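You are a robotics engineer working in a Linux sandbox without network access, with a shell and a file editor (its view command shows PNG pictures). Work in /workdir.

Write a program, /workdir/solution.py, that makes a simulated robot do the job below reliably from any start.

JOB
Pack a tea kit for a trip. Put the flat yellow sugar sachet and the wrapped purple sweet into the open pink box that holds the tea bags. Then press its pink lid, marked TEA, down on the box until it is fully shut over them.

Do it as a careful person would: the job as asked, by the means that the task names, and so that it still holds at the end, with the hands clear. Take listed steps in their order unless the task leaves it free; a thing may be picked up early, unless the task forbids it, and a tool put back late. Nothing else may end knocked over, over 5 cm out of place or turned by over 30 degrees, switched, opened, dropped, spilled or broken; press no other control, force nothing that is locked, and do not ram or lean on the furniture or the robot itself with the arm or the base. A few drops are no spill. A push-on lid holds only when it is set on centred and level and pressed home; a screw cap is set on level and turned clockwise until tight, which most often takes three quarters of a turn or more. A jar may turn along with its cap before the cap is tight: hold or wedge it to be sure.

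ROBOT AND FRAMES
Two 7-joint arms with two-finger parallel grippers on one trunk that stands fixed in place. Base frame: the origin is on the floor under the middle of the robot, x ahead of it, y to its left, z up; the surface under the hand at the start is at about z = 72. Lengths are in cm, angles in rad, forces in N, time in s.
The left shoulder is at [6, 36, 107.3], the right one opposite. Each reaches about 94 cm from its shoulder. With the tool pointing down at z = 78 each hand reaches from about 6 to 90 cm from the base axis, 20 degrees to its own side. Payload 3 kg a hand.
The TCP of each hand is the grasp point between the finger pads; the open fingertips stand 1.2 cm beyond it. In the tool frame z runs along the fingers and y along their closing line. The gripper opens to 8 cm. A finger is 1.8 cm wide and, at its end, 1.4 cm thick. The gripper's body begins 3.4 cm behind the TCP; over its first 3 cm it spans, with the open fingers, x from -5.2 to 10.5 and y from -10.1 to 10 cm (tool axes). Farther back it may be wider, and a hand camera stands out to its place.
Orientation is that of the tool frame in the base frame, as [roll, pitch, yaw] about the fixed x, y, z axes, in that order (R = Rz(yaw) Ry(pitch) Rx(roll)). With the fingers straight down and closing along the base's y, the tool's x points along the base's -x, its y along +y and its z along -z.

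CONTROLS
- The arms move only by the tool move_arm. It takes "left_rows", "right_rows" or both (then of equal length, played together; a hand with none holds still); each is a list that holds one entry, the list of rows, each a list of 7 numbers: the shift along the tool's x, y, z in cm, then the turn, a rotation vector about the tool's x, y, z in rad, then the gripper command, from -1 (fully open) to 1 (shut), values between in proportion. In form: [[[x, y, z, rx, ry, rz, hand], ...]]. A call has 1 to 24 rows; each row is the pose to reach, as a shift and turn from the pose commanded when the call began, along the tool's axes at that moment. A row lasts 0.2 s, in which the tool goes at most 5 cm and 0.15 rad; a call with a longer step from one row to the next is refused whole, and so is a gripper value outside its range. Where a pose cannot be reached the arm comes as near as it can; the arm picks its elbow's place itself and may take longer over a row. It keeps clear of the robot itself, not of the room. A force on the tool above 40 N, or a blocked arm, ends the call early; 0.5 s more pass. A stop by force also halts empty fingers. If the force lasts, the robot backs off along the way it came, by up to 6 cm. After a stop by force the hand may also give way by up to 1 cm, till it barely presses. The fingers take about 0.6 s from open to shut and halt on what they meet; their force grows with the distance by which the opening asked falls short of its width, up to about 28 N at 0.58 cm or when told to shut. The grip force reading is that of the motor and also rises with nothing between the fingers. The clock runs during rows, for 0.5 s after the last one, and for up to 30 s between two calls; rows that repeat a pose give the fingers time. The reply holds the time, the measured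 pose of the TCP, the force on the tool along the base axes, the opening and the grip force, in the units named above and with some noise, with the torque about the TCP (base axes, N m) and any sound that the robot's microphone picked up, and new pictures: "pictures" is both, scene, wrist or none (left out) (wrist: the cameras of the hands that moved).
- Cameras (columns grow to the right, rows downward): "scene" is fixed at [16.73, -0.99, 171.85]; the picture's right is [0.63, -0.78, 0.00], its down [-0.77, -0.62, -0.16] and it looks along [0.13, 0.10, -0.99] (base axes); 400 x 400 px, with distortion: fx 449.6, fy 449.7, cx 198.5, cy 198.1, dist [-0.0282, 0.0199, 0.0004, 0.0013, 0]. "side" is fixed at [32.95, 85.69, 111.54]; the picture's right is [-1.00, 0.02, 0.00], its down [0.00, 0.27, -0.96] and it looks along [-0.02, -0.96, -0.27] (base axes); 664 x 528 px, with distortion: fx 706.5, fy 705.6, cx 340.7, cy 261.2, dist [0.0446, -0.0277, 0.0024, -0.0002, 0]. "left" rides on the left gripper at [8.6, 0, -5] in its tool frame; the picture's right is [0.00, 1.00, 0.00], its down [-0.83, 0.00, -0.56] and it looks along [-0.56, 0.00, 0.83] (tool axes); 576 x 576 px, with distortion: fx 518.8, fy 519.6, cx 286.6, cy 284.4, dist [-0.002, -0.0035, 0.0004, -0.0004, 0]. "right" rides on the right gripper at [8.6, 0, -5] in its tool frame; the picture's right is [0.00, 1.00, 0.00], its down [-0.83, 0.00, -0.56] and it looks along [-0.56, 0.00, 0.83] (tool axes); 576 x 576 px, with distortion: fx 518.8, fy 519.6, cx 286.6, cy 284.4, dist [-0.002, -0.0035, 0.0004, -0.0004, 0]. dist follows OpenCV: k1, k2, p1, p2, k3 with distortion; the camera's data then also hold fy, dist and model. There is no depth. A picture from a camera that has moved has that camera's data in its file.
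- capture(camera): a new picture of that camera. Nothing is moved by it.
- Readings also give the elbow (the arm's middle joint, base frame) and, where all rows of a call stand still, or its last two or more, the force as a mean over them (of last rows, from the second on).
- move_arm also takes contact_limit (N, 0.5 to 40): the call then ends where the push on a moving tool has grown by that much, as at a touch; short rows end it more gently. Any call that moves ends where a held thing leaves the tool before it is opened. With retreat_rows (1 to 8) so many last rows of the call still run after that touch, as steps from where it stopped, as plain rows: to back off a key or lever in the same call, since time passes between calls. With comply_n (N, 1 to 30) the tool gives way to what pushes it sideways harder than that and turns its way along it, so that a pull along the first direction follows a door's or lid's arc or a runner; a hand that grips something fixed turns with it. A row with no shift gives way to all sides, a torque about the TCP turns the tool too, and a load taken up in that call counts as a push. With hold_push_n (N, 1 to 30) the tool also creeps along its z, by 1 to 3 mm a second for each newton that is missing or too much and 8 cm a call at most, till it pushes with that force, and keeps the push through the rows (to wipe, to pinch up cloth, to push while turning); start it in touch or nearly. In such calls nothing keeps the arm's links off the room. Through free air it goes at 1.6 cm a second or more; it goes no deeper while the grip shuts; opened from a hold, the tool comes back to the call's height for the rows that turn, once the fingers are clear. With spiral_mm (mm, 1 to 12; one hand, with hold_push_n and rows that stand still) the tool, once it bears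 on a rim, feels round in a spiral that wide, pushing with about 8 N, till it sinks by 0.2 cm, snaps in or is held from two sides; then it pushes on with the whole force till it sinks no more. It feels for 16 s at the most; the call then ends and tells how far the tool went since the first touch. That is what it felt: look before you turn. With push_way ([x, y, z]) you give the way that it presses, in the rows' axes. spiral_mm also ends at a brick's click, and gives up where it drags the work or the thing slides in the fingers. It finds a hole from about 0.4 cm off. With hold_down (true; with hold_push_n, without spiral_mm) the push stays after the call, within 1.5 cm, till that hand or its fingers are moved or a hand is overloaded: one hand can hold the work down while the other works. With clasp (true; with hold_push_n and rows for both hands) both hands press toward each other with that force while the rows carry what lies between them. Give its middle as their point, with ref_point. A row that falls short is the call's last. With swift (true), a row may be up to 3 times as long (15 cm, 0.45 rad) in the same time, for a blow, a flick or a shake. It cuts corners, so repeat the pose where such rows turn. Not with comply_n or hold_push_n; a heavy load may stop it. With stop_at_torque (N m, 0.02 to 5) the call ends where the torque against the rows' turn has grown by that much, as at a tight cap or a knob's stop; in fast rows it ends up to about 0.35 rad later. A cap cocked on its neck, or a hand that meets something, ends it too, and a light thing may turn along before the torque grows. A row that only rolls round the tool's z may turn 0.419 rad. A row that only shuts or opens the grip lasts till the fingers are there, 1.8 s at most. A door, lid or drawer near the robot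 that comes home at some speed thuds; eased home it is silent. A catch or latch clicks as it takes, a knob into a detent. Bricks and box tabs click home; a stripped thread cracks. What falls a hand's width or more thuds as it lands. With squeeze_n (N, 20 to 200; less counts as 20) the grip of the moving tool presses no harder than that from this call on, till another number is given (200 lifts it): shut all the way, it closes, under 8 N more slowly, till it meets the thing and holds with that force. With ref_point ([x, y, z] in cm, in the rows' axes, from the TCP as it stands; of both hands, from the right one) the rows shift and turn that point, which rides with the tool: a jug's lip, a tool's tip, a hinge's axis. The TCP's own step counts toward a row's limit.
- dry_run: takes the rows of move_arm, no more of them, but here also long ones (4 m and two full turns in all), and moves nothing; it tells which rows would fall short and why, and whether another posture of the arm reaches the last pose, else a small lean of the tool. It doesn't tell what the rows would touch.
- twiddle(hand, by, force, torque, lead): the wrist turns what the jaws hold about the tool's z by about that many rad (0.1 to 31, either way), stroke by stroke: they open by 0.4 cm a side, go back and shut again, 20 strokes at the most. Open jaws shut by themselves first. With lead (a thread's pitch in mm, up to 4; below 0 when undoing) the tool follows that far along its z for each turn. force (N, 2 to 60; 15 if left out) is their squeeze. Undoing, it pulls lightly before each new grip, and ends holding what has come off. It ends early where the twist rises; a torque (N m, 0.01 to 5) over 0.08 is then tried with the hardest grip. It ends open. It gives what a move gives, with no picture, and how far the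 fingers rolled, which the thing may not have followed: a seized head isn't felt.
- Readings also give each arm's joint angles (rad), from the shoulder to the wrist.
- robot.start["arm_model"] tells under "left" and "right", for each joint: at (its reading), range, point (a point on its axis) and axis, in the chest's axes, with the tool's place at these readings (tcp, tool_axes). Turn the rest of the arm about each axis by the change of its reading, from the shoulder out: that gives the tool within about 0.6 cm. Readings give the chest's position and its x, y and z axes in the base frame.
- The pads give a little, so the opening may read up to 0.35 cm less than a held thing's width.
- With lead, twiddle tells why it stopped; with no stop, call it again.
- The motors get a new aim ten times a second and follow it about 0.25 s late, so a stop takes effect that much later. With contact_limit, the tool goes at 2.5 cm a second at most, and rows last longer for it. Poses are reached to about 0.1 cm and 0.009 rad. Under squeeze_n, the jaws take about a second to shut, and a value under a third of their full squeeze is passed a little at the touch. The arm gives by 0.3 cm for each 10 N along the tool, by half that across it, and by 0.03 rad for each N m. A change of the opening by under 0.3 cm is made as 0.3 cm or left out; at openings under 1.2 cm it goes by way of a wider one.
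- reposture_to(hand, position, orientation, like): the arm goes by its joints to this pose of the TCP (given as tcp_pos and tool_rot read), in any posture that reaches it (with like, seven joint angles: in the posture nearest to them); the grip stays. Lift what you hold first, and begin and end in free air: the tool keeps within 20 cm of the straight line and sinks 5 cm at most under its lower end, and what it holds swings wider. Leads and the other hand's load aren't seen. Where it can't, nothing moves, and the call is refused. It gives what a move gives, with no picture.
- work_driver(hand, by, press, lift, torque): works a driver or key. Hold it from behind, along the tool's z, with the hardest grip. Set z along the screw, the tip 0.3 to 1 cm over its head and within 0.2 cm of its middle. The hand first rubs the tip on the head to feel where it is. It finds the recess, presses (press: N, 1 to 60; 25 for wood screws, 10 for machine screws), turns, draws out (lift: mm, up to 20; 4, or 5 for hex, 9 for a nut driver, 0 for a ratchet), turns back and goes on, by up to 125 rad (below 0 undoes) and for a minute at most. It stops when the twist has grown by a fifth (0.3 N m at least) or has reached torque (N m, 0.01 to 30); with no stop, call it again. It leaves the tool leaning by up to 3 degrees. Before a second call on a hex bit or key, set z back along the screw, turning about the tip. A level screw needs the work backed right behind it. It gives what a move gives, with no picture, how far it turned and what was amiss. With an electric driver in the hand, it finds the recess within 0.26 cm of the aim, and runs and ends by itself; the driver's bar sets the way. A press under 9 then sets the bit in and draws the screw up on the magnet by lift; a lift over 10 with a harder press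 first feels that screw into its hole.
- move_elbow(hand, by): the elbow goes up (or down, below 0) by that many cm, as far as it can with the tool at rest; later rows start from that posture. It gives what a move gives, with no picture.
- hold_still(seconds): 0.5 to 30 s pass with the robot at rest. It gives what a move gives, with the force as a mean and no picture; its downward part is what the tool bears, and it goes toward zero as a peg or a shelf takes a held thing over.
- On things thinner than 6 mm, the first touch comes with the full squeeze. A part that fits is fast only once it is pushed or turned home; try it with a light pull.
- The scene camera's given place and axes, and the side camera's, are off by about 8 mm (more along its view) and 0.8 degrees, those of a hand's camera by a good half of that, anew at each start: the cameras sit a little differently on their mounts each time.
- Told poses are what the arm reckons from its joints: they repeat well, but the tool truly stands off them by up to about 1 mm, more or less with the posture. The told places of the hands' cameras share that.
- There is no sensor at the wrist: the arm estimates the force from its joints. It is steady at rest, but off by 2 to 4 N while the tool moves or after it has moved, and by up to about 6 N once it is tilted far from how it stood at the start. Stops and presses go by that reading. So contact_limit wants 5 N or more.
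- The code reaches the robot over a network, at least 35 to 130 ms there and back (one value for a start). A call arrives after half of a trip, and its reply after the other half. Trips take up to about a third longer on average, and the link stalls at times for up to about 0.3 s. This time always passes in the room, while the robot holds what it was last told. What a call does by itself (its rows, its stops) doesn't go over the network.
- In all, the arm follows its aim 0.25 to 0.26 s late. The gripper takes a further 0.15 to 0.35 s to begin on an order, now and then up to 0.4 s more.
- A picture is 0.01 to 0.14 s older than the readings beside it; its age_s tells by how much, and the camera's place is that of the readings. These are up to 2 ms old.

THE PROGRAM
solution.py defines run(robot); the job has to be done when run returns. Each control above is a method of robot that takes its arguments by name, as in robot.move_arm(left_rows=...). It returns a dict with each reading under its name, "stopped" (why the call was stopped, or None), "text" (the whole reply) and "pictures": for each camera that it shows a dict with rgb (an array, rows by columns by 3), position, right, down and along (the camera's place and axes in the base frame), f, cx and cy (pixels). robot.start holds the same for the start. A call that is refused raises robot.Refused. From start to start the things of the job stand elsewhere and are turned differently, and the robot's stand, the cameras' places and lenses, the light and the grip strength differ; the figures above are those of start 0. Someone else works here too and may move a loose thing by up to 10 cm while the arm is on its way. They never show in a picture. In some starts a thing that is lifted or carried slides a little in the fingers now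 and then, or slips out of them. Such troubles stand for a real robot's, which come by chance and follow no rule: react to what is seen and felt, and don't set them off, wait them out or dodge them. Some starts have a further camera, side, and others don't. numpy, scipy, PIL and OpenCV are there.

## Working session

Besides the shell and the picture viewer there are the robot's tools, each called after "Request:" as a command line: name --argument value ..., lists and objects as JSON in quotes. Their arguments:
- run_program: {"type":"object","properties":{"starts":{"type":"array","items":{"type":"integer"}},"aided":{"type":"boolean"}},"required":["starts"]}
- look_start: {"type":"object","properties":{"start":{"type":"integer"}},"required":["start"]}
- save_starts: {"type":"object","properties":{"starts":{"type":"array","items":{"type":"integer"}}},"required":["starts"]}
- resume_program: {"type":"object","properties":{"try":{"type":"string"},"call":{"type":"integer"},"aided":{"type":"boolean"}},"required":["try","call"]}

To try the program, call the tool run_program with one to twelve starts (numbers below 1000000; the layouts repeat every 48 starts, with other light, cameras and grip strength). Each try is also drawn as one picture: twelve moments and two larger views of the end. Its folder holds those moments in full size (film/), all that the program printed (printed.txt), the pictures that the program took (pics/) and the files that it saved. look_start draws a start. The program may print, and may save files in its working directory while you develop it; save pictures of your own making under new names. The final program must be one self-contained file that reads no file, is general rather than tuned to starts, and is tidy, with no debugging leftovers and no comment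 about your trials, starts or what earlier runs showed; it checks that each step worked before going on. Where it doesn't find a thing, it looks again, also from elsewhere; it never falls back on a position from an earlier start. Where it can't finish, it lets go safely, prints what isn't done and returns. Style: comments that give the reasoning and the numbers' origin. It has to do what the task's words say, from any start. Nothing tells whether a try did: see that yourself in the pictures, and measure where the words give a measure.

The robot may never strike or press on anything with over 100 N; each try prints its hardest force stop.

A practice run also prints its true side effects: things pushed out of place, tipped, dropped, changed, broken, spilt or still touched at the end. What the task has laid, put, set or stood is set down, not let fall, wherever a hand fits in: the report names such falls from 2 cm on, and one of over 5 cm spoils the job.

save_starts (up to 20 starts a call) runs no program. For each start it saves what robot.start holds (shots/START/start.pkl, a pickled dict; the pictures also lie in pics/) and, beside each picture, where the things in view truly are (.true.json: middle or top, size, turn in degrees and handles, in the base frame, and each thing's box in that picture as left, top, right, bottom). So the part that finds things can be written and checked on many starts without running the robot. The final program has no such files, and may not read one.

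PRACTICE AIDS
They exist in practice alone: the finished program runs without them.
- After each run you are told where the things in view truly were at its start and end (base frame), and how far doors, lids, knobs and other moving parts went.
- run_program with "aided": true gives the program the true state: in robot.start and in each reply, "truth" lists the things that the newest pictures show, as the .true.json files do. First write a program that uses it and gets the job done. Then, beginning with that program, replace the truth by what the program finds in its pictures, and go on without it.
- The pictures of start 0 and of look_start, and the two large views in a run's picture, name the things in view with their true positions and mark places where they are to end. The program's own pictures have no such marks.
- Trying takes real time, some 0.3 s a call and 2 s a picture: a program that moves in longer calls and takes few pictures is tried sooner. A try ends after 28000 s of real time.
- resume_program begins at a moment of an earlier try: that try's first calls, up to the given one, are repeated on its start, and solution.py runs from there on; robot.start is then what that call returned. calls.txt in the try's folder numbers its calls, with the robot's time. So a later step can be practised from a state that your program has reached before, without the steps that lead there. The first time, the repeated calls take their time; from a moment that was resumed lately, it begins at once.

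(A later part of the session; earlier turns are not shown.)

```bash
cd /workdir; sed -n 420,510p src/d_job.py; cat src/c_arm.py
```

```text
        for name in IN_BOX:         # does nothing unless one of them has come out again
            self.pack(name)
        self.fetch(LID)
        arm = self.arm
        place = self.line_up(np.eye(4), (RIM + 0.5, RIM + 0.3), 0.04)
        for _ in range(3):
            self.check_box()
            # Seen from this side, a lid that sits true seems 0.045 short of the box's middle.
            aim = at_height(self.places[BOX] @ place, TABLE + RIM + 0.3) @ upright(-0.045, 0, 0, 0)
            error = step_of(np.linalg.inv(arm.at @ self.held) @ aim)
            print("  aim", error.round(3))  #DBG
            arm.settle(aim @ np.linalg.inv(self.held))
            if abs(error * [1, 1, 0, 3, 3, 4]).max() < 0.07:
                break
        home = TABLE + SHUT_HEIGHT - LID_HEIGHT
        arm.snapped = False
        touched = arm.feel(home - self.held[2, 3] - 0.3, 0.05)
        if not arm.snapped:
            self.check_box()
            lid = arm.at @ self.held
            print("  seat", touched, lid[:3, 3].round(2), tilt_of(lid).round(3), step_of(np.linalg.inv(lid) @ self.places[BOX] @ place)[[0, 1, 5]].round(3))  #DBG
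            # The skirt slides on freely to 0.2 above home; riding on the rim it stays 0.45 higher.
            if not touched or lid[2, 3] > home + 0.4 or tilt_of(lid) > 0.025:
                arm.rise_to(arm.at[2, 3] + 1.0, 0.2)
                raise Setback("the lid did not slide over the rim")
        arm.feel(arm.at[2, 3] - 1.0, 0.05, 18.0)
        print("  press", (arm.at @ self.held)[:3, 3].round(2), arm.snapped)  #DBG
        self.let_go()
        arm.travel(arm.above(self.places[BOX], TABLE + 15.0))
        _, support = fit(SHUT_BOX, arm.look(), self.places[BOX])
        print("  shut", round(support, 2))  #DBG
        if not arm.snapped or support < 0.6:
            self.press_lid()

    def press_lid(self):
        """Press on the lid's middle with the shut fingers, and feel how high it then stands."""
        arm, top = self.arm, TABLE + SHUT_HEIGHT + FINGERTIP
        arm.grip(0.0)
        arm.travel(at_height(nearest([self.places[BOX]], arm.at), HOVER), HOVER)
        arm.move(at_height(arm.at, top + 1.0), 0.3, contact_limit=TOUCH)
        touched = arm.feel(top - 1.2, 0.05, 25.0)
        height = arm.at[2, 3]
        print("  fingertips", touched, round(height - top, 3), arm.snapped)  #DBG
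        arm.rise_to(HOVER, 1.0)
        if not arm.snapped and not (touched and abs(height - top) < 0.15):
            raise Setback("the lid is not fully shut")

    # ------------------------------------------------------------ the whole

    def insist(self, step, *arguments):
        """Repeat a step after each setback; tells whether it worked in the end."""
        searches = 0
        for _ in range(TRIES):
            try:
                step(*arguments)
                return True
            except (Setback, self.robot.Refused) as why:
                print(f"Setback: {why}.")
                searches += isinstance(why, NotFound)
            self.recover()
            if searches == 2:
                break
        return False

    def recover(self):
        """End up over everything with an empty hand: a held thing would block the camera's view."""
        for attempt in range(TRIES):
            with suppress(Setback, self.robot.Refused):
                if self.holding:
                    self.look()             # if it has slipped out, this notes where
                    self.lay_aside(at_once=attempt >= 2)
                if self.arm and self.arm.at[2, 3] < HOVER:
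                    self.arm.rise_to(HOVER, 1.0)
                return


def run(robot):
    job = Job(robot)
    shut = (job.insist(job.find, BOX) and job.insist(job.pack, SACHET) and job.insist(job.pack, SWEET)
            and job.insist(job.shut))
    job.insist(job.use, None)
    if shut:
        print("Done: the sachet and the sweet are in the tea box and its lid is shut.")
    else:
        missing = [f"the {name} is not known to be packed; " for name in IN_BOX if name not in (job.contents or ())]
        print(f"Not done: {''.join(missing)}the tea box is not shut.")
# ---------------------------------------------------------------------- arms

FINGERS_DOWN = np.diag([1.0, -1.0, -1.0, 1.0])      # turns an upright frame into the tool's
FINGERTIP = 1.2                 # beyond the TCP
# A finger's outline from its pad outward, with 0.1 to spare: 1.4 thick at the tip, 2.6 at the root.
FINGER = np.array([[x, y, z] for x in (-1.0, 1.0) for y, z in ((-0.1, -1.3), (1.5, -1.3), (2.7, 3.4), (-0.1, 3.4))])
WIDE_OPEN = 8.0
CRUISE = TABLE + 14.0           # an empty hand passes 5 cm over the cups
# The TCP's level distance from the shoulder, fingers down: the elbow meets its
# stop at 29 and the arm is stretched out at 79.
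NEAREST, FARTHEST = 31.0, 77.0
TOUCH = 6.0                     # the force reading is off by up to 4 N in motion


class Setback(Exception):
    """A step did not work out; the job looks again and repeats it."""


class Arm:
    """One arm. Its poses are upright frames at the TCP, with x toward the hand camera."""

    def __init__(self, robot, side):
        self.robot, self.side, self.reply = robot, side, robot.start
        self.sign = 1.0 if side == "left" else -1.0
        self.shoulder = np.array([6.0, 36.0 * self.sign])
        self.opening = WIDE_OPEN
        # The camera's pose on the hand. Its told place and the hand's differ by
        # up to 2 mm as the wrist turns, so it is read once and then calibrated.
        self.mount = np.linalg.inv(self.at) @ Shot(robot.start["pictures"][side]).camera
        self.calibrated = False
        self.casts = []
        self.snapped = False        # whether the microphone has heard a lid snap home

    def reading(self, name):
        return np.asarray(self.reply[f"{self.side}_{name}"], float)

    @property
    def at(self):
        turn = Rotation.from_euler("xyz", self.reading("tool_rot"))
        return pose(self.reading("tcp_pos"), turn.as_matrix()) @ FINGERS_DOWN

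    @property
    def width(self):
        return float(self.reading("grip_width"))

    def polar(self, where):
        """Distance and heading from the shoulder, height, and the wrist's twist.

        The twist counts from the middle of the last joint's range of +-2.87.
        """
        away = where[:2, 3] - self.shoulder
        heading = np.arctan2(away[1], away[0])
        twist = wrap(yaw_of(where) - np.pi - heading + self.sign * np.pi / 4)
        return np.array([np.linalg.norm(away), heading, where[2, 3], twist])

    def from_polar(self, distance, heading, z, twist):
        x, y = self.shoulder + distance * np.array([np.cos(heading), np.sin(heading)])
        return upright(x, y, z, twist + np.pi + heading - self.sign * np.pi / 4)

    def room(self, spots):
        """How far spots (x, y) lie inside the ring that this arm works well in."""
        distance = np.linalg.norm(spots - self.shoulder, axis=-1)
        return np.minimum(distance - NEAREST, FARTHEST - distance)

    def within_ring(self, where):
        distance, *rest = self.polar(where)
        return self.from_polar(np.clip(distance, NEAREST, FARTHEST), *rest)

    def easier_way(self, where):
        """All the things look the same after half a turn: pick the way that twists the wrist less."""
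        return where if abs(self.polar(where)[3]) <= np.pi / 2 else where @ upright(0, 0, 0, np.pi)

    def above(self, where, z, back=0.0):
        """A pose over a place, turned like it, drawn back toward the camera's side, within the ring."""
        return self.within_ring(self.easier_way(at_height(where, z)) @ upright(back, 0, 0, 0))

    def follow(self, path, **options):
        """Pass through these poses, one a row. Returns why the robot stopped early, or None."""
        grip = float(np.clip(1 - 2 * self.opening / WIDE_OPEN, -1, 1))
        for first in range(0, len(path), 24):
            to_tool = np.linalg.inv(self.at @ FINGERS_DOWN)
            rows = [[*map(float, step_of(to_tool @ where @ FINGERS_DOWN)), grip]
                    for where in path[first:first + 24]]
            self.reply = self.robot.move_arm(**{f"{self.side}_rows": [rows]}, **options)
            self.snapped |= "snap" in self.reply["text"]
            if self.reply["stopped"]:
                return self.reply["stopped"]
        return None

    def line(self, goal, step=3.0):
        start = self.at
        change = step_of(np.linalg.inv(start) @ goal)
        count = int(max(np.linalg.norm(change[:3]) / step, np.linalg.norm(change[3:]) / 0.12)) + 1
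        return [start @ offset(change * (k + 1) / count) for k in range(count)]

    def move(self, goal, step=3.0, **options):
        stopped = self.follow(self.line(goal, step), **options)
        if stopped:
            raise Setback(f"the {self.side} arm was stopped: {stopped}")

    def settle(self, goal, within=0.04):
        """Friction leaves the arm up to 1 mm off after each move, so it corrects until it is there."""
        for _ in range(6):
            error = abs(step_of(np.linalg.inv(self.at) @ goal) * [1, 1, 0.5, 6, 6, 6]).max()
            if error < within:
                return
            if np.linalg.norm(self.reading("ft_force")) > TOUCH + 2.0:
                raise Setback(f"the {self.side} hand bears on something")
            self.move(goal)
        if error > 0.3:
            raise Setback(f"the {self.side} arm does not reach its goal")

    def feel(self, z, step, force=TOUCH):
        """Creep down toward height z; tells whether a touch ended that."""
        return self.follow(self.line(at_height(self.at, z), step), contact_limit=force) is not None

    def rise_to(self, z, step=3.0):
        self.move(at_height(self.at, z), step)

    def swing(self, goal, height):
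        """The way across to a goal, no lower than height. It goes round the shoulder, so it stays in the ring."""
        start, end = self.polar(self.at), self.polar(goal)
        start[2], end[2] = max(start[2], height), max(end[2], height)
        change = end - start
        length = np.linalg.norm([change[0], change[1] * max(start[0], end[0]), change[2]])
        count = int(max(length / 4.0, abs(change[1] + change[3]) / 0.12)) + 1
        return [self.from_polar(*(start + change * k / count)) for k in range(count + 1)]

    def travel(self, goal, height=CRUISE):
        """Up, across and down."""
        first, *path = self.swing(goal, height)
        if first[2, 3] > self.at[2, 3] + 0.3 or tilt_of(self.at) > 0.03:
            self.move(first)
        stopped = self.follow(path)
        if stopped:
            raise Setback(f"the {self.side} arm was stopped: {stopped}")
        if abs(step_of(np.linalg.inv(self.at) @ goal) / [1, 1, 1, 0.1, 0.1, 0.1]).max() > 0.3:
            self.move(goal)

    def plain_posture(self, where):
        """The joint angles that have the whole arm in one upright plane. The sizes are the arm model's."""
        distance, heading, z, twist = self.polar(where)
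        out, up = distance - 8.8, z + 20.7 - 107.3          # from the shoulder to the wrist
        upper, fore, span = 32.66, 39.28, np.hypot(out, up)
        at_shoulder = np.arccos(np.clip((upper ** 2 + span ** 2 - fore ** 2) / (2 * upper * span), -1, 1))
        at_elbow = np.arccos(np.clip((upper ** 2 + fore ** 2 - span ** 2) / (2 * upper * fore), -1, 1))
        lean = np.arctan2(out, up) - at_shoulder - 0.255    # both links are cranked at the elbow
        bend = np.pi - at_elbow + 0.467
        return [-self.sign * heading, lean, 0.0, bend, 0.0, np.pi - lean - bend, self.sign * twist - np.pi / 4]

    def fly(self, goal):
        """Go by the joints to a pose high over the table.

        That undoes the drift of the elbow, which rows alone would let wander
        until a joint meets its stop or the other arm's way is barred.
        """
        if goal[2, 3] > self.at[2, 3] + 0.5:
            self.rise_to(goal[2, 3])
        angles = Rotation.from_matrix((goal @ FINGERS_DOWN)[:3, :3]).as_euler("xyz")
        try:
            self.reply = self.robot.reposture_to(hand=self.side, position=goal[:3, 3].tolist(), orientation=angles.tolist(),
                                                 like=np.array(self.plain_posture(goal)).tolist())
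        except self.robot.Refused:
            self.travel(goal)           # rows at least come as near as they can
        if self.reply["stopped"]:
            raise Setback(f"the {self.side} arm was stopped: {self.reply['stopped']}")

    def park(self):
        """Out to the arm's own side and high: clear of the other arm and of the scene camera's view."""
        goal = self.from_polar(42.0, 0.6 * self.sign, TABLE + 30.0, self.sign * np.pi / 4)
        if np.linalg.norm(goal[:3, 3] - self.at[:3, 3]) > 1.0:
            self.fly(goal)

    def grip(self, opening, **options):
        self.opening = opening
        self.move(self.at, **options)

    def look(self):
        """A picture from the hand camera. The row at rest keeps it from being older than the pose."""
        self.move(self.at, pictures="wrist")
        shot = Shot(self.reply["pictures"][self.side], self.at @ self.mount, self.casts)
        for side in (1, -1):
            shot.fingers |= shot.region(apply(self.at, (FINGER + [0, self.width / 2, 0]) * [1, side, 1]))
        return shot
```

```bash
cd /workdir; cat src/a_head.py; cat src/b_vision.py
```

```text
"""Pack the tea kit: sugar sachet and sweet into the open tea box, then shut its lid.

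The scene camera only says roughly where things are. Everything that needs
precision is measured with a hand camera, whose mounting error is first
calibrated on the tea box. The lid has about 1 mm of play on the box, so a
held thing and the box are measured in one and the same picture just before
they meet. Lengths are in cm, angles in rad, forces in N.
"""
from contextlib import suppress
from functools import cached_property
from itertools import product

import cv2
import numpy as np
from scipy import ndimage
from scipy.spatial.transform import Rotation

SACHET, SWEET, LID, BOX, SHUT_BOX = "sachet", "sweet", "lid", "tea box", "shut box"

TABLE = 72.0            # from the task
RIM = 4.6               # the box's height
LID_HEIGHT = 1.1
SHUT_HEIGHT = 5.0       # the lid's skirt reaches 0.7 down over the rim
ON_BOX = TABLE + 3.5    # a lid's middle lies at 3.9 or more on the box, at 2 to 3 leaning against it


# ------------------------------------------------------------------ geometry

def pose(position, rotation):
    result = np.eye(4)
    result[:3, :3], result[:3, 3] = rotation, position
    return result


def upright(x, y, z, yaw):
    return pose([x, y, z], Rotation.from_euler("z", yaw).as_matrix())


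def offset(step):
    """The pose for a shift and a rotation vector, six numbers in all."""
    return pose(step[:3], Rotation.from_rotvec(step[3:]).as_matrix())


def step_of(transform):
    return np.r_[transform[:3, 3], Rotation.from_matrix(transform[:3, :3]).as_rotvec()]


def apply(transform, points):
    return points @ transform[:3, :3].T + transform[:3, 3]


def at_height(transform, z):
    return pose([*transform[:2, 3], z], transform[:3, :3])


def levelled(transform):
    return upright(*transform[:3, 3], yaw_of(transform))


def apart(first, second):
    return np.linalg.norm(first[:2, 3] - second[:2, 3])


def tilt_of(transform):
    return np.arccos(np.clip(transform[2, 2], -1, 1))


def yaw_of(transform):
    return np.arctan2(transform[1, 0], transform[0, 0])


def wrap(angle, period=2 * np.pi):
    return (angle + period / 2) % period - period / 2


def ring(length, width, radius, z, facets=6):
    """A rectangle with rounded corners, level at height z."""
    points = []
    for quarter, (sx, sy) in enumerate(((1, 1), (-1, 1), (-1, -1), (1, -1))):
        for angle in (quarter + np.linspace(0, 1, facets + 1)) * np.pi / 2:
            points.append([sx * (length / 2 - radius) + radius * np.cos(angle),
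                           sy * (width / 2 - radius) + radius * np.sin(angle), z])
    return np.array(points)


# Convex outlines, measured in close-up pictures. Each thing's origin is the
# middle of its underside and its x runs along its length.
BOX_RIM = ring(9.2, 6.6, 1.2, RIM - 0.03)
BOX_FOOT = ring(9.2, 6.6, 1.2, 0.6)             # below this the wall curves inward
LID_TOP = ring(10.06, 7.44, 1.5, LID_HEIGHT - 0.1, 4)       # its edge is chamfered
LID_SHAPE = np.vstack([ring(10.06, 7.44, 1.5, 0.0, 4), LID_TOP])
SHAPES = {
    BOX: np.vstack([BOX_FOOT, BOX_RIM]),
    LID: LID_SHAPE,
    SHUT_BOX: np.vstack([BOX_FOOT, LID_SHAPE + [0, 0, SHUT_HEIGHT - LID_HEIGHT]]),
    SACHET: np.vstack([ring(10.0, 1.8, 0.0, 0.2, 0), ring(10.0, 1.8, 0.0, 0.45, 0)]),
    SWEET: np.vstack([ring(3.6, 2.0, 0.0, 0.55, 0), ring(1.8, 1.6, 0.0, 1.1, 0)]),
}


# -------------------------------------------------------------------- vision

def sample(image, pixels, outside=0.0):
    return ndimage.map_coordinates(np.asarray(image, np.float32), [pixels[..., 1], pixels[..., 0]],
                                   order=1, cval=outside)


class Shot:
    """One picture, its camera, and the colour masks drawn from it."""

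    def __init__(self, picture, camera=None, casts=None):
        self.rgb = np.asarray(picture["rgb"], np.float32)
        axes = np.column_stack([picture["right"], picture["down"], picture["along"]])
        told = pose(picture["position"], Rotation.from_matrix(axes).as_matrix())
        self.camera = told if camera is None else camera
        self.focal = np.array([picture["f"], picture.get("fy", picture["f"])], float)
        self.centre = np.array([picture["cx"], picture["cy"]], float)
        self.dist = np.array(picture.get("dist", np.zeros(5)), float)
        self.casts = [] if casts is None else casts             # what this camera's pictures said of its cast
        self.fingers = np.zeros(self.rgb.shape[:2], bool)       # covered by the fingers
        self.hidden = np.zeros(self.rgb.shape[:2], bool)        # covered by something in the hand

    def project(self, points):
        local = (points - self.camera[:3, 3]) @ self.camera[:3, :3]
        depth = np.maximum(local[..., 2], 0.1)
        x, y = (np.clip(local[..., i] / depth, -1.5, 1.5) for i in (0, 1))
        k1, k2, p1, p2, k3 = self.dist
        r2 = x * x + y * y
        scale = 1 + r2 * (k1 + r2 * (k2 + r2 * k3))
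        return np.stack([x * scale + 2 * p1 * x * y + p2 * (r2 + 2 * x * x),
                         y * scale + 2 * p2 * x * y + p1 * (r2 + 2 * y * y)], -1) * self.focal + self.centre

    def on_level(self, pixels, z):
        """Where the rays through these pixels meet the level plane at height z."""
        plain = (np.asarray(pixels, float).reshape(-1, 1, 2) - self.centre) / self.focal
        plain = cv2.undistortPoints(plain, np.eye(3), self.dist)[:, 0]
        rays = np.c_[plain, np.ones(len(plain))] @ self.camera[:3, :3].T
        return self.camera[:3, 3] + rays * ((z - self.camera[2, 3]) / np.minimum(rays[:, 2:], -0.05))

    def pixels_per_cm(self, point):
        return self.focal[0] / np.linalg.norm(point - self.camera[:3, 3])

    def holds(self, pixels, border=0):
        size = np.array(self.rgb.shape[1::-1])
        return ((pixels >= border) & (pixels <= size - 1 - border)).all(-1)

    def region(self, points):
        """The part of the picture that the convex hull of these points covers."""
        mask = np.zeros(self.rgb.shape[:2], np.uint8)
        cv2.fillConvexPoly(mask, cv2.convexHull(self.project(points).round().astype(np.int32)), 1)
        return mask > 0

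    @cached_property
    def tones(self):
        """ln(red/green), ln(blue/green), and brightness as a multiple of the table's.

        Ratios do not depend on exposure or shade. The table is the darker part
        of what is not pink, so that part gives its brightness and the camera's
        colour cast. Sheen tints it too, so the cast is the median over all of the
        camera's pictures, and only 70 % of it is taken out.
        """
        smooth = cv2.GaussianBlur(self.rgb, (0, 0), 0.8) + 4
        value = smooth.max(2)
        red, blue = np.log(smooth[..., 0] / smooth[..., 1]), np.log(smooth[..., 2] / smooth[..., 1])
        dark = np.percentile(value, 20)
        table = value < 1.25 * dark
        self.casts.append([np.median(red[table]) - 0.03, np.median(blue[table]) + 0.06])
        cast = np.clip(0.7 * np.median(self.casts, 0), -0.06, 0.06)
        red, blue = red - cast[0], blue - cast[1]
        return red, blue, value / np.percentile(value[table | (red + blue < 0.11)], 25)

    @cached_property
    def rosy(self):
        """Pink in hue, however dark: shaded walls, but also their mirror image in the table."""
        red, blue, _ = self.tones
        return (red > 0.06) & (red + blue > 0.11) & (blue > -0.05) & (blue < red + 0.04)

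    @cached_property
    def masks(self):
        """Typical (red, blue) tones: pink (0.17, 0.06), purple (0.11, 0.31), yellow
        (0, -1.3); the table (0.04, -0.06), cups (-0.07, 0), the sponge's foam (0.1, -0.6).
        """
        red, blue, light = self.tones
        pink = self.rosy & (light > 1.6)
        purple = (red > 0.0) & (blue > 0.17) & (blue > red + 0.07) & (light > 1.4)
        yellow = (abs(red) < 0.16) & (blue < -0.8) & (light > 1.1)
        return {BOX: pink, LID: pink, SHUT_BOX: pink, SWEET: purple, SACHET: yellow}

    @cached_property
    def labels(self):
        """Bright patches that are bluer than what lies all round them: paper and print on a pink lid."""
        red, blue, light = self.tones
        bluish = cv2.GaussianBlur((blue - red).astype(np.float32), (0, 0), 1.2)
        patches = (cv2.morphologyEx(bluish, cv2.MORPH_TOPHAT, np.ones((45, 45))) > 0.07) & (light > 1.6)
        return ndimage.binary_closing(patches, np.ones((7, 7)))       # in bright light only the print shows

    @cached_property
    def pink_solids(self):
        """Pink things as filled areas: labels and the box's inside count too."""
        closed = cv2.morphologyEx((self.masks[BOX] & ~self.hidden).astype(np.uint8), cv2.MORPH_CLOSE, np.ones((5, 5)))
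        return ndimage.binary_fill_holes(closed)

    @cached_property
    def bare(self):
        """Bare table: dark, not pink, and part of a wide area without a sharp edge.

        A cup's shaded wall can be nearly as dark, but its outline fences it off.
        """
        light = self.tones[2]
        level = cv2.GaussianBlur(np.log(light).astype(np.float32), (0, 0), 1.2)
        sharp = cv2.morphologyEx(level, cv2.MORPH_GRADIENT, np.ones((3, 3))) > 0.12      # twice the grain
        parts, _ = ndimage.label(~(sharp | self.fingers | (light > 2.0) | (self.rosy & (light > 1.2))))
        wide = np.bincount(parts.ravel()) > 0.06 * parts.size                     # more than a cup's inside
        return ndimage.binary_dilation(wide[parts] & (parts > 0), iterations=2)

    def silhouette(self, name, where, spacing):
        """Points of a shape (its own frame) on its outline in the picture, and outward normals."""
        shape = SHAPES[name]
        pixels = self.project(apply(where, shape))
        first = cv2.convexHull(pixels.astype(np.float32), returnPoints=False)[:, 0]
        second = np.roll(first, -1)
        sides = pixels[second] - pixels[first]
        lengths = np.linalg.norm(sides, axis=1) + 1e-9
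        ends = np.cumsum(lengths)
        along = np.arange(spacing / 2, ends[-1], spacing)
        side = np.searchsorted(ends, along)
        left = ((ends[side] - along) / lengths[side])[:, None]
        normals = np.c_[sides[side, 1], -sides[side, 0]] / lengths[side, None]
        return shape[first[side]] * left + shape[second[side]] * (1 - left), normals

    def edges(self, name, where, reach):
        """Look up to reach pixels across a pink shape's outline for its true edge.

        That is the steepest drop in brightness from something rosy to something
        not pink. Drops are compared as ratios, so the shaded foot of a wall wins
        over a crease higher up. Returns outline points, their normals, the edge
        pixels, and how many points were in view.
        """
        points, normals = self.silhouette(name, where, 5.0)
        pixels = self.project(apply(where, points))
        seen = self.holds(pixels, 8) & (sample(self.hidden, pixels) == 0)
        points, normals, pixels = points[seen], normals[seen], pixels[seen]
        across = np.arange(-reach - 1.5, reach + 1.6, 0.5)

        def profile(image, shift):
            return sample(image, pixels[:, None] + normals[:, None] * (across + shift)[:, None], np.nan)

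        bright = cv2.GaussianBlur(self.rgb[..., 0], (0, 0), 0.7) + 4
        before, after = profile(bright, -1), profile(bright, 1)
        drop = np.nan_to_num(before - after)
        valid = ((np.fmax(profile(self.rosy, -2), profile(self.rosy, -6)) > 0.5) & (drop > 6)
                 & (profile(self.tones[2], -3) > 1.0) & (profile(self.masks[name], 5) < 0.5))
        merit = np.where(valid, drop / np.nan_to_num(before + after, nan=1.0), 0)[:, 3:-3]
        window = merit.argmax(1)[:, None] + np.arange(7)
        weight = np.take_along_axis(drop, window, 1)
        weight = np.maximum(weight - weight.max(1, keepdims=True) / 2, 1e-9)
        found = pixels + normals * ((weight * across[window]).sum(1) / weight.sum(1))[:, None]
        good = merit.any(1)
        return points[good], normals[good], found[good], len(points)


def fit_edges(name, shots, placing, spread, reaches):
    """Adjust some numbers until a shape's outline lies on the edges in the shots.

    placing(numbers, shot) gives the shape's pose; the numbers start at zero and
    are expected within spread of it. Returns them and, for each shot, the share
    of the outline in view that has an edge within 1.5 pixels.
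    """
    spread = np.asarray(spread, float)
    numbers = np.zeros(len(spread))

    def gaps(trial):
        return [((shot.project(apply(placing(trial, shot), points)) - found) * normals).sum(1)
                for shot, (points, normals, found, _) in zip(shots, edges)]

    for reach in reaches:
        edges = [shot.edges(name, placing(numbers, shot), reach) for shot in shots]
        for _ in range(4):
            gap = np.concatenate(gaps(numbers))
            slope = np.column_stack([(np.concatenate(gaps(numbers + nudge)) - gap) / 1e-4
                                     for nudge in 1e-4 * np.eye(len(numbers))])
            # Cauchy weights: edges of other things nearby must not pull.
            weight = 1 / (1 + (gap / max(0.7, reach / 4)) ** 2)
            numbers = numbers - np.linalg.solve(slope.T @ (slope * weight[:, None]) + np.diag(spread ** -2),
                                                slope.T @ (gap * weight) + numbers / spread ** 2)
    return numbers, [(abs(gap) < 1.5).sum() / max(edge[3], 30) for gap, edge in zip(gaps(numbers), edges)]


# How far a pose may give in a fit: x, y, z, then turns about them. A thing on
# the table is level, but the arm's told pose is off by up to 1 mm.
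STANDING = (2, 2, 0.02, 0.001, 0.001, 0.5)
ROUGHLY_STANDING = (2, 2, 0.15, 0.002, 0.002, 0.5)
IN_HAND = (1, 0.1, 0.2, 0.01, 0.1, 0.02)


def fit(name, shot, guess, spread=STANDING, reaches=(24, 12, 6, 3, 2)):
    numbers, (support,) = fit_edges(name, [shot], lambda step, _: guess @ offset(step), spread, reaches)
    return guess @ offset(numbers), support


def best_match(name, shot, seed):
    """The place and turn near seed at which a pink shape best bounds a pink area."""
    solid = shot.pink_solids.astype(np.float32)
    scale = shot.pixels_per_cm(seed)
    grid = np.arange(-3, 3.1, 0.3)
    shifts = np.array([[x, y, 0] for x in grid for y in grid])
    best = (-np.inf, None)
    for yaw in np.radians(np.arange(0, 180, 7.5)):
        where = upright(seed[0], seed[1], TABLE, yaw)
        points, normals = shot.silhouette(name, where, 0.8 * scale)
        pixels = shot.project(apply(where, points) + shifts[:, None])
        across = normals * max(0.3 * scale, 1.5)
        score = (sample(solid, pixels - across, 0.5) - sample(solid, pixels + across, 0.5)).mean(1)
        if score.max() > best[0]:
            best = (score.max(), upright(*(where[:3, 3] + shifts[score.argmax()]), yaw))
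    return best


def spot_pink(name, shot):
    """Poses that the open box or the loose lid may have, the likeliest first."""
    depth = cv2.distanceTransform(np.pad(shot.pink_solids, 1).astype(np.uint8), cv2.DIST_L2, 5)[1:-1, 1:-1]
    found = []
    for _ in range(6):
        row, column = np.unravel_index(depth.argmax(), depth.shape)
        seed = shot.on_level([column, row], TABLE + (0.5 if name == LID else RIM / 2))[0]
        scale = shot.pixels_per_cm(seed)
        if depth[row, column] < 1.2 * scale:
            break
        score, where = best_match(name, shot, seed)
        cv2.circle(depth, (int(column), int(row)), int(4 * scale), 0, -1)
        depth[shot.region(apply(where, SHAPES[name]))] = 0
        # A lid is pink but for its label (7 % of it); the box shows its tea bags.
        top = shot.region(apply(where, LID_TOP if name == LID else BOX_RIM))
        hollow = (top & ~shot.masks[name]).sum() / max(top.sum(), 1)
        if score > 0.3 and (hollow > 0.22) == (name == BOX):
            rival = best_match(SHUT_BOX, shot, seed)[0] if name == LID else 0.0
            found.append((score - max(rival - score, 0.0) * 3, where))
    return [where for _, where in sorted(found, key=lambda entry: -entry[0])]


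# Length, width, area and height of the patch that marks a thing: all of the
# sachet and the sweet, and the label in the lid's middle.
MARKS = {SACHET: (10.0, 1.8, 17.0, 0.35), SWEET: (3.6, 2.0, 6.0, 0.6), LID: (3.6, 1.6, 5.5, LID_HEIGHT)}


def spot_marks(name, shot, base=TABLE):
    """Poses at height base that a thing may have by its mark, the best match in size first."""
    length, width, area, height = MARKS[name]
    mask = shot.labels if name == LID else shot.masks[name]
    mask = cv2.morphologyEx(mask.astype(np.uint8), cv2.MORPH_CLOSE, np.ones((3, 3)))
    found = []
    for contour in cv2.findContours(mask, cv2.RETR_LIST, cv2.CHAIN_APPROX_NONE)[0]:
        if len(contour) < 12:
            continue
        outline = shot.on_level(contour[:, 0], base + height)[:, :2].astype(np.float32)
        moments = cv2.moments(outline)
        if not 0.2 * area < moments["m00"] < 2.0 * area or not fits_in(name, shot, contour[:, 0].astype(float)):
            continue
        yaw = 0.5 * np.arctan2(2 * moments["mu11"], moments["mu20"] - moments["mu02"])
        axes = np.array([[np.cos(yaw), np.sin(yaw)], [-np.sin(yaw), np.cos(yaw)]])
        low, high = (outline @ axes.T).min(0), (outline @ axes.T).max(0)
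        misfit = abs(np.log((high - low) / [length, width])).sum()
        if misfit < 1.2:
            found.append((misfit, upright(*((low + high) / 2 @ axes), base, yaw)))
    return [where for _, where in sorted(found, key=lambda entry: entry[0])]


def fits_in(name, shot, contour):
    """A label has bright pink all round it. Its print is purple, but unlike the sweet it lies on white."""
    middle, light = contour.mean(0), shot.tones[2]
    if name == LID:
        return (sample(shot.masks[LID] & ~shot.labels, middle + (contour - middle) * 2.0) > 0.5).mean() > 0.85
    return np.median(sample(light, middle + (contour - middle) * 1.3)) < 1.2 * np.median(sample(light, contour)) + 0.8


def spot(name, shot):
    return spot_pink(name, shot) if name in (BOX, LID) else spot_marks(name, shot)


def nearest(found, guess):
    """The pose nearest to guess, turned end for end if that suits it better; None if there is none."""
    if not found:
        return None
    best = min(found, key=lambda where: apart(where, guess))
    return upright(*best[:3, 3], yaw_of(guess) + wrap(yaw_of(best) - yaw_of(guess), np.pi))


def measure(name, shot, guess, least=0.7):
    """The pose of the thing on the table that a hand camera shows nearest to guess, or None."""
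    found = spot(name, shot)
    if name in (BOX, LID):
        # The shut sugar box has the same lid, but 4 cm higher up it looks too big to fit.
        fits = [fit(name, shot, where, ROUGHLY_STANDING) for where in found + [at_height(guess, TABLE)]]
        found = [at_height(where, TABLE) for where, support in fits if support > least and abs(where[2, 3] - TABLE) < 1.5]
    return nearest(found, guess)


def locate(name, shots, guess):
    """The pose near guess, at whatever height, on which views from several sides agree best; or None."""
    best = (1.5, None)          # two views must agree to within 0.4
    for z in TABLE + np.arange(0.0, 7.0, 0.2):
        found = [nearest(spot_marks(name, shot, z), guess) for shot in shots]
        found = [where for where in found if where is not None and apart(where, guess) < 7.0]
        for where in found:
            votes = np.array([max(1 - apart(where, other) / 0.8, 0) for other in found])
            if votes.sum() > best[0]:
                steps = [step_of(np.linalg.inv(where) @ nearest([other], where)) for other in found]
                best = (votes.sum(), where @ offset(np.average(steps, 0, votes)))
    where = best[1]
    if name == LID and where is not None and where[2, 3] > ON_BOX:        # there its outline stands clear
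        step, _ = fit_edges(LID, shots, lambda step, _: where @ offset(step), [0.3] * 3 + [0.1] * 3, (14, 8, 4, 2))
        print("   on box", where[:3, 3].round(2), step.round(3), np.round(_, 2))  #DBG
        return where @ upright(*step[:3], step[5])
    return where


def held_by_mark(name, shot, hand, before, lifted):
    """The pose of the sachet or the sweet in the frame of the hand that holds it; None if it is gone.

    Only the end toward the camera is in clear view. It is 1.9 to 2.0 wide, so
    it looks too narrow if the thing lies much farther down than it did before.
    """
    length, _, _, height = MARKS[name]
    depth = -before[2, 3]
    parts, _ = ndimage.label(ndimage.binary_closing(shot.masks[name], iterations=2))
    gap = shot.region(apply(hand, ring(2.0, 1.0, 0.0, height - depth, 0) + [0.5, 0, 0]))
    counts = np.bincount(parts[gap], minlength=2)[1:]
    if counts.max() < 0.25 * gap.sum():
        return None
    rows, columns = np.nonzero(parts == counts.argmax() + 1)
    points = apply(np.linalg.inv(hand), shot.on_level(np.c_[columns, rows], hand[2, 3] - depth + height))
    end = np.percentile(points[:, 0], 99.9)
    across = np.percentile(points[points[:, 0] > end - 0.8, 1], [0.1, 99.9])
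    print("   held", name, round(end, 2), across.round(2), round(1.9 / max(across[1] - across[0], 0.1), 3), round(counts.max() / gap.sum(), 2))  #DBG
    if not 1.4 < across[1] - across[0] < 2.6:
        return None
    tip = np.array([end, across.mean(), height - depth])
    if name == SWEET and lifted:
        # Sliding down looks just like sliding toward the camera, but only the former has weight behind it.
        camera = apply(np.linalg.inv(hand), shot.camera[:3, 3])
        tip = camera + (tip - camera) * (before[0, 3] + length / 2 - camera[0]) / (end - camera[0])
        print("   tip", tip.round(2))  #DBG
    return upright(0, 0, tip[2] - height, np.arctan2(tip[1], tip[0])) @ upright(tip[0] - length / 2, 0, 0, 0)


def lies_inside(name, shots, box):
    """Whether a thing shows within the box's opening and lies nowhere on its rim.

    A wall may hide it from all sides but one, and from one side it may seem to cover the rim.
    """
    within, over = [], []
    for shot in shots:
        where = fit(BOX, shot, box)[0]
        opening = shot.region(apply(where, ring(8.6, 6.0, 0.9, RIM)))
        rim = shot.region(apply(where, BOX_RIM)) & ~shot.region(apply(where, ring(8.8, 6.2, 1.0, RIM)))
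        mask = shot.masks[name]
        if name == SWEET and rim.any():         # the box's light tints it pink, so it is judged against the rim
            red, blue, _ = shot.tones
            mask = ndimage.binary_opening((blue - red > np.median((blue - red)[rim]) + 0.12)
                                          & (blue > np.median(blue[rim]) + 0.08))
        pixel_area = shot.pixels_per_cm(where[:3, 3] + [0, 0, RIM]) ** -2
        within.append((mask & opening).sum() * pixel_area)
        over.append((mask & rim).sum() * pixel_area)
    print("   inside", name, np.round(within, 2), np.round(over, 3))  #DBG
    return max(within) > (4.0 if name == SACHET else 0.7) and sum(area > 0.05 for area in over) < 2


class Surroundings:
    """How far each spot round a thing lies from whatever could be in the hand's way.

    A point in space is free if some view shows bare table through it. Views
    from four sides thus carve out the neighbours' true outlines, and get rid of
    the glare on the table, which moves with the camera.
    """

    CELL, REACH = 0.2, 40.0

    def __init__(self, name, where, box, shots, older_shots):
        """Older shots only serve for tall things, which the job does not move."""
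        ticks = np.arange(-self.REACH, self.REACH, self.CELL)
        self.spots = np.dstack(np.meshgrid(ticks, ticks)) + where[:2, 3]
        bare, low = [], []
        for shot in shots + older_shots:
            itself = ndimage.binary_dilation(shot.region(apply(where, SHAPES[name])), iterations=8)
            small = shot.pink_solids | shot.masks[SACHET] | shot.masks[SWEET]
            bare.append(itself | (shot.bare & ~small))
            low.append(bare[-1] | ndimage.binary_dilation(small | shot.rosy, iterations=3) & ~shot.fingers)
        # The thing itself may hide part of the box, so that is added from its known place.
        beside_box = (abs((self.spots - box[:2, 3]) @ box[:2, :2]) > [4.4, 3.1]).any(-1)
        # Everything bars the fingers, but the hand's body passes over the boxes.
        self.to_any = self.distances(self.free(shots, bare, 0.6) & self.free(shots, bare, RIM - 0.2) & beside_box)
        self.to_tall = self.distances(self.free(shots + older_shots, low, SHUT_HEIGHT + 0.3))

    def free(self, shots, masks, height):
        points = np.dstack([self.spots, np.full(self.spots.shape[:2], TABLE + height)])
        return np.any([sample(mask, shot.project(points)) > 0.5 for shot, mask in zip(shots, masks)], 0)

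    def distances(self, free):
        """Negative inside things. Specks thinner than a cup's handle are noise."""
        taken = ndimage.binary_opening(~free, np.ones((3, 3)))
        cells = ndimage.distance_transform_edt(~taken) - ndimage.distance_transform_edt(taken)
        return cells.astype(np.float32) * self.CELL

    def gap(self, distances, where, x_from, x_to, y_from, y_to):
        """The least distance within a rectangle in the frame of a pose."""
        part = np.mgrid[x_from:x_to:30j, y_from:y_to:30j, 0:0:1j].reshape(3, -1).T
        return sample(distances, (apply(where, part)[:, :2] - self.spots[0, 0]) / self.CELL).min()

    def room_for(self, name, where):
        length, width = SHAPES[name][:, :2].max(0)
        return self.gap(self.to_any, where, -length, length, -width, width)

    def body_gap(self, distances, hand):
        return min(self.gap(distances, hand, -2.6, 2.6, -10.1, 10.1),
                   self.gap(distances, hand, -5.2, 10.5, -1.7, 1.7))        # the camera on its stalk

    def overhangs(self, hand, harmless):
        """Whether the hand's body would be over anything but the things at these poses."""
        others = np.all([np.linalg.norm(self.spots - where[:2, 3], axis=-1) > 8.0 for where in harmless], 0)
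        return self.body_gap(np.where(others, self.to_any, 1.0), hand) < 0.4

    def clearance(self, hand, opening):
        """The least gap to a neighbour, for a hand lowered to the table at this pose."""
        inner, outer = opening / 2, opening / 2 + 2.6       # a finger thickens to 2.6 at its root
        return min(self.gap(self.to_any, hand, -1.0, 1.0, inner, outer),
                   self.gap(self.to_any, hand, -1.0, 1.0, -outer, -inner), self.body_gap(self.to_tall, hand))
```

```bash
cd /workdir; cat runs/028_start13/dbg.txt | tail -70; cat tools/x5.py
```

```text
  again lid [ 0.021  0.017 -0.   ]
  grip 7.36 17.7 [53.97 23.94 73.4 ]
   held lid [ 0.102 -0.021 -1.4    0.001 -0.004 -0.001] 0.44 0.97 7.36
   held lid [ 0.102 -0.021 -1.42  -0.001 -0.003 -0.   ] 0.91 0.97 7.36
shift box [ 4.6 -0.5]
  carry 5.8
   held lid [ 0.104 -0.025 -1.424 -0.002 -0.004  0.001] 0.67 0.76 7.36
   box [-0.052 -0.075 -0.     0.    -0.    -0.009] 0.01
Setback: the box is no longer where it was.
   held lid [ 0.104 -0.025 -1.424 -0.002 -0.004  0.001] 0.78 0.78 7.36
  aside [54.  17.4] 1.7
  carry 8.4
   held lid [ 0.108 -0.022 -1.424 -0.    -0.004 -0.   ] 0.96 0.97 7.36
  look tea box left [65.14 -4.02] (array([60.52, -3.49, 72.  ]), 171.3)
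  look tea box left [60.52 -3.49] (array([60.55, -3.5 , 72.  ]), 171.1)
   inside sachet [11.81 12.85 13.22 12.89] [0. 0. 0. 0.]
   inside sweet [3.73 4.4  4.33 5.22] [0. 0. 0. 0.]
  look lid left [53.95 17.3 ] (array([53.93, 17.17, 72.  ]), 90.1)
  survey lid (array([53.93, 17.17, 72.  ]), 90.1) 4
  grasp [0. 0.] 0.39
  again lid [ 0.095 -0.003  0.001]
  again lid [0.036 0.    0.   ]
  grip 7.36 18.3 [53.98 17.29 73.32]
   held lid [ 0.02  -0.02  -1.319  0.005  0.001 -0.   ] 0.73 0.98 7.36
   held lid [ 0.022 -0.019 -1.319  0.006  0.001 -0.001] 0.98 0.98 7.36
  carry 10.2
   held lid [ 0.02  -0.021 -1.33  -0.002  0.003 -0.001] 0.78 0.87 7.33
   box [ 0.079 -0.029  0.014  0.     0.     0.   ] 0.98
   held lid [ 0.025 -0.022 -1.327 -0.001  0.006 -0.001] 0.6 0.61 7.33
   box [0.008 0.016 0.004 0.    0.    0.   ] 1.0
   held lid [ 0.026 -0.021 -1.326 -0.001  0.006 -0.002] 0.61 0.62 7.33
   box [ 0.01  -0.007  0.009  0.     0.    -0.   ] 1.0
  aim [-0.045  0.008  0.02   0.005  0.002  0.   ]
   held lid [ 0.025 -0.021 -1.326 -0.001  0.006 -0.001] 0.6 0.62 7.33
   box [ 0.017  0.057  0.009 -0.    -0.     0.001] 1.0
  seat True [60.51 -3.53 76.07] 0.004 [0.094 0.014 0.002]
  press [60.57 -3.63 75.92] False
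  shut 0.99
  fingertips False 0.05 False
Setback: the lid is not fully shut.
  look lid left [60.57 -3.63] (array([61.23, -3.36, 75.  ]), 171.5)
  survey lid (array([ 76.9 , -11.79,  72.  ]), 118.5) 1
  grasp [2.8 0. ] -3.66
  push 0
  again lid None
Setback: the lid is no longer where it was.
  look lid right [ 76.9  -11.79] (array([59.77, -2.45, 75.  ]), 166.9)
  look lid right [59.77 -2.45] (array([60.09, -3.3 , 75.  ]), 171.1)
   on box [60.63 -3.38 76.  ] [ 0.024 -0.013 -0.034  0.006  0.007  0.001] [0.97 0.73 0.82 0.54]
  survey lid (array([60.61, -3.36, 75.97]), 170.7) 0
  box beside [ 0.35 -0.17  0.    0.    0.   -0.01] 0.43
  grasp [0. 0.] 0.37
  grip 7.36 17.6 [60.62 -3.42 76.95]
   held lid [-0.031 -0.004 -0.953 -0.004  0.005  0.007] 0.21 0.49 7.36
   held lid [-0.029 -0.004 -0.955 -0.004  0.004  0.008] 0.48 0.49 7.36
  carry 13.7
   held lid [-0.03  -0.004 -0.954 -0.004  0.004  0.008] 0.48 0.49 7.36
   box [ 0.267 -0.559  0.001 -0.     0.     0.299] 0.22
Setback: the box is no longer where it was.
   held lid [-0.029 -0.004 -0.956 -0.004  0.003  0.008] 0.48 0.5 7.36
  aside [ 56.6 -14.6] 1.52
  carry 12.6
   held lid [-0.03  -0.004 -0.955 -0.004  0.004  0.008] 0.48 0.49 7.36
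  look tea box right [60.43 -3.52] None
  look tea box right [79.03 -9.83] None
Setback: the tea box is nowhere to be seen.
  look tea box right [60.43 -3.52] None
  look tea box right [ 55.39 -13.01] None
Setback: the tea box is nowhere to be seen.
Not done: the sachet is not known to be packed; the sweet is not known to be packed; the tea box is not shut.

# belief perturbation: acts as if things had been moved
_rng=np.random.default_rng(5); _done=set()
def _shift(T):
    t=_rng.uniform(-np.pi,np.pi); r=_rng.uniform(2,10)
    return upright(T[0,3]+r*np.cos(t),T[1,3]+r*np.sin(t),T[2,3],yaw_of(T)+_rng.uniform(-.5,.5))
_survey,_line=Job.survey,Job.line_up
def survey(s,name):
    global _rng
    if not _done: _rng=np.random.default_rng(int(s.robot.start['left_tcp_pos'][0]*100))
    _survey(s,name)
    if name not in _done:
        _done.add(name); o=s.places[name]; s.places[name]=_shift(o); print('shift',name,(s.places[name]-o)[:2,3].round(1))
def line_up(s,*a):
    if ('b',s.holding) not in _done:
        _done.add(('b',s.holding)); o=s.places[BOX]; s.places[BOX]=_shift(o); print('shift box',(s.places[BOX]-o)[:2,3].round(1))
    return _line(s,*a)
Job.survey,Job.line_up=survey,line_up
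Arm.snapped=property(lambda s:False,lambda s,v:None)
```

```bash
cd /workdir/tools; cat calls.py; python calls.py 028_start13 | wc -l; python calls.py 028_start13 | grep -n -i "limit': 25\|25.0" | head
```

```text
from lib import *
run=sorted(glob.glob(f'/workdir/runs/{sys.argv[1]}*'))[0]; a=int(sys.argv[2]) if len(sys.argv)>2 else 1; b=int(sys.argv[3]) if len(sys.argv)>3 else 9999
for i,(t,k,r) in enumerate(pickle.load(open(run+'/log.pkl','rb'))):
    if not a<=i<=b or 'time' not in r: continue
    h='left' if 'left_rows' in k else 'right'
    extra=[l for l in r['text'].split('\n') if l.startswith('heard')]
    print(i,'/'.join(t.split('/')[-4:]),h[0],r['time'],r[h+'_tcp_pos'],r[h+'_ft_force'],r[h+'_grip_width'],r[h+'_gripper_force'],(r['stopped'] or '')[:150],*extra)
    if len(sys.argv)>4:
        for x in r.get('truth',[]):
            if 'centre' in x and x['name'] in('yellow sugar sachet','wrapped sweet','pink tea box','pink tea box lid'): print('       ',x['name'],x['centre'],x.get('yaw'),x.get('tilt'),x.get('foot_top_z'),x.get('top_z',''))
424
231:233 fetch/pick/travel/follow l 446.7 [50.06, 25.01, 82.04] [-2.3, 1.9, -0.6] 7.99 0.1 
232:234 look/look/move/follow l 447.4 [50.07, 25.02, 82.04] [-2.1, 1.9, -0.7] 7.99 0.0 
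233:235 fly/rise_to/move/follow l 449.1 [49.96, 25.06, 95.01] [-3.4, 1.0, -0.2] 7.99 0.1 
```

```bash
cd /workdir; grep -n -B6 -A6 "was stopped" runs/028_start20/dbg.txt | cut -c1-170; ls runs/028_start20
```

```text
115-  again lid [ 0.003 -0.003 -0.   ]
116-  grip 7.37 16.4 [34.   34.04 73.35]
117-   held lid [-0.005 -0.009 -1.343 -0.001 -0.009  0.   ] 0.45 0.93 7.37
118-   held lid [-0.004 -0.01  -1.343 -0.001 -0.009  0.   ] 0.94 0.95 7.37
119-shift box [-5.5 -7.9]
120-  carry 0.3
121:Setback: the right arm was stopped: stopped in row 3 (right hand): the held thing left the tool; the commanded pose is now the measured one.
122-   held lid [-0.005 -0.009 -1.343 -0.001 -0.009  0.   ] 0.0 0.0 3.28
123-  look lid right [34.07 33.97] (array([33.96, 34.08, 72.  ]), -86.8)
124-  survey lid (array([33.96, 34.08, 72.  ]), -86.8) 4
125-  grasp [0. 0.] 0.39
126-  again lid [0.042 0.002 0.003]
127-  again lid [-0.015 -0.014 -0.   ]
--
146-  again lid [ 0.057 -0.011  0.002]
147-  again lid [-0.015  0.001  0.   ]
148-  grip 7.37 17.7 [31.21 34.41 73.43]
149-   held lid [ 0.001 -0.012 -1.392 -0.003 -0.006 -0.001] 0.37 0.92 7.37
150-   held lid [ 0.001 -0.012 -1.391 -0.003 -0.005 -0.002] 0.92 0.93 7.37
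151-  carry 8.5
152:Setback: the right arm was stopped: stopped in row 2 (right hand): the held thing left the tool; the commanded pose is now the measured one.
153-   held lid [ 0.11  -0.012 -1.393 -0.003 -0.005 -0.001] 0.0 0.01 3.39
154-  look lid right [31.25 34.38] (array([31.93, 34.03, 72.  ]), -73.0)
155-  survey lid (array([31.93, 34.03, 72.  ]), -73.0) 4
156-  grasp [0. 0.] 0.4
157-  again lid [ 0.022 -0.067 -0.001]
158-  again lid [ 0.005 -0.008  0.001]
calls.txt
dbg.txt
film
film.png
log.pkl
pics
printed.txt
solution.py
```

```bash
cd /workdir/tools; for r in 028_start13 028_start24 028_start31 028_start2; do echo $r; python calls.py $r | grep -n "press_lid\|shut/feel" | cut -c1-200; done
```

```text
028_start13
307:309 insist/shut/feel/follow l 581.3 [60.53, -3.55, 77.4] [-0.7, -0.9, 2.3] 7.33 18.1 stopped in row 24 (left hand): the force on the tool changed by as much as was asked; the commanded pose now li
309:311 insist/shut/feel/follow l 586.8 [60.58, -3.65, 77.25] [-1.8, 0.1, 17.0] 7.33 17.4  heard: snap
315:317 press_lid/grip/move/follow l 596.4 [60.46, -3.5, 87.02] [-1.3, -0.6, -0.6] 0.0 18.2 
316:318 shut/press_lid/travel/follow l 597.4 [60.4, -3.6, 82.09] [-1.4, -0.2, 1.0] 0.0 17.6 
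317:319 shut/press_lid/move/follow l 599.9 [60.36, -3.57, 79.08] [-2.2, -0.3, 1.0] 0.0 18.0 
318:320 shut/press_lid/feel/follow l 605.3 [60.44, -3.59, 78.26] [-2.9, 0.3, 6.7] 0.0 18.4 
319:321 shut/press_lid/feel/follow l 609.4 [60.54, -3.69, 78.25] [-6.2, 2.5, 29.6] 0.0 18.2 
320:322 press_lid/rise_to/move/follow l 610.8 [60.29, -3.55, 80.43] [-0.3, 1.8, 0.1] 0.0 17.6 
028_start24
301:302 insist/shut/feel/follow r 561.0 [30.69, 5.12, 77.4] [0.5, -1.7, 1.7] 7.34 18.2 stopped in row 21 (right hand): the force on the tool changed by as much as was asked; the commanded pose now lie
303:304 insist/shut/feel/follow r 565.6 [30.7, 5.15, 77.29] [1.3, -1.8, 0.4] 7.34 18.0 stopped in row 16 (right hand): the force on the tool changed by as much as was asked; the commanded pose now lie
309:310 press_lid/grip/move/follow r 574.7 [30.71, 5.08, 87.03] [1.1, -0.5, -0.4] 0.0 21.5 
310:311 shut/press_lid/travel/follow r 575.9 [30.75, 5.03, 81.97] [0.1, -1.0, 1.1] 0.0 21.6 
311:312 shut/press_lid/move/follow r 578.4 [30.68, 5.04, 79.26] [1.0, 0.1, 1.2] 0.0 21.3 
312:313 shut/press_lid/feel/follow r 583.8 [30.71, 5.07, 78.26] [0.9, -1.0, 6.1] 0.0 21.2 
313:314 shut/press_lid/feel/follow r 587.9 [30.78, 5.11, 78.27] [0.4, -0.2, 4.2] 0.0 21.5 stopped in row 18 (right hand): the force on the tool changed by as much as was asked; the commanded pose now 
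314:315 press_lid/rise_to/move/follow r 589.3 [30.69, 4.99, 81.93] [1.0, -1.1, 0.3] 0.0 22.1 
028_start31
297:299 insist/shut/feel/follow r 555.3 [35.51, 10.14, 77.38] [0.9, -2.4, 3.2] 7.31 22.0 stopped in row 21 (right hand): the force on the tool changed by as much as was asked; the commanded pose now l
299:301 insist/shut/feel/follow r 560.5 [35.57, 10.26, 77.27] [1.1, -1.2, 4.1] 7.31 22.0 stopped in row 19 (right hand): the force on the tool changed by as much as was asked; the commanded pose now l
305:307 press_lid/grip/move/follow r 567.1 [35.41, 10.14, 86.97] [0.2, -2.0, 2.6] 0.0 16.0 
306:308 shut/press_lid/travel/follow r 568.1 [35.51, 10.09, 82.07] [0.0, -0.8, 2.7] 0.0 16.7 
307:309 shut/press_lid/move/follow r 570.7 [35.47, 10.08, 79.2] [1.1, -0.7, 2.1] 0.0 16.8 
308:310 shut/press_lid/feel/follow r 576.1 [35.51, 10.13, 78.25] [-0.2, -3.3, 9.9] 0.0 16.8 
309:311 shut/press_lid/feel/follow r 580.8 [35.5, 10.2, 78.29] [1.1, -0.4, 4.1] 0.0 16.6 stopped in row 20 (right hand): the force on the tool changed by as much as was asked; the commanded pose now l
310:312 press_lid/rise_to/move/follow r 582.2 [35.4, 10.09, 81.92] [1.2, -1.3, 1.1] 0.0 16.6 
028_start2
305:306 insist/shut/feel/follow r 576.4 [41.43, 9.04, 77.38] [-1.5, -0.8, 0.8] 7.34 19.3 stopped in row 22 (right hand): the force on the tool changed by as much as was asked; the commanded pose now l
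307:308 insist/shut/feel/follow r 582.2 [41.51, 9.08, 77.26] [-0.4, 0.2, 1.0] 7.34 18.8 stopped in row 21 (right hand): the force on the tool changed by as much as was asked; the commanded pose now li
313:314 press_lid/grip/move/follow r 590.0 [41.43, 9.01, 87.01] [-1.5, -0.2, -0.6] 0.03 0.1 
314:315 shut/press_lid/travel/follow r 590.9 [41.43, 9.06, 82.02] [-0.1, -0.2, 0.3] 0.03 0.0 
315:316 shut/press_lid/move/follow r 593.5 [41.45, 9.02, 79.23] [-0.6, -0.9, -0.3] 0.03 0.1 
316:317 shut/press_lid/feel/follow r 598.8 [41.48, 9.03, 78.22] [-2.2, -0.9, 4.9] 0.03 0.2 
317:318 shut/press_lid/feel/follow r 603.7 [41.47, 9.13, 78.24] [-0.7, -0.8, 2.1] 0.03 0.0 stopped in row 21 (right hand): the force on the tool changed by as much as was asked; the commanded pose now
318:319 press_lid/rise_to/move/follow r 605.1 [41.47, 8.98, 81.95] [-1.1, 1.5, -0.5] 0.03 0.1 
```

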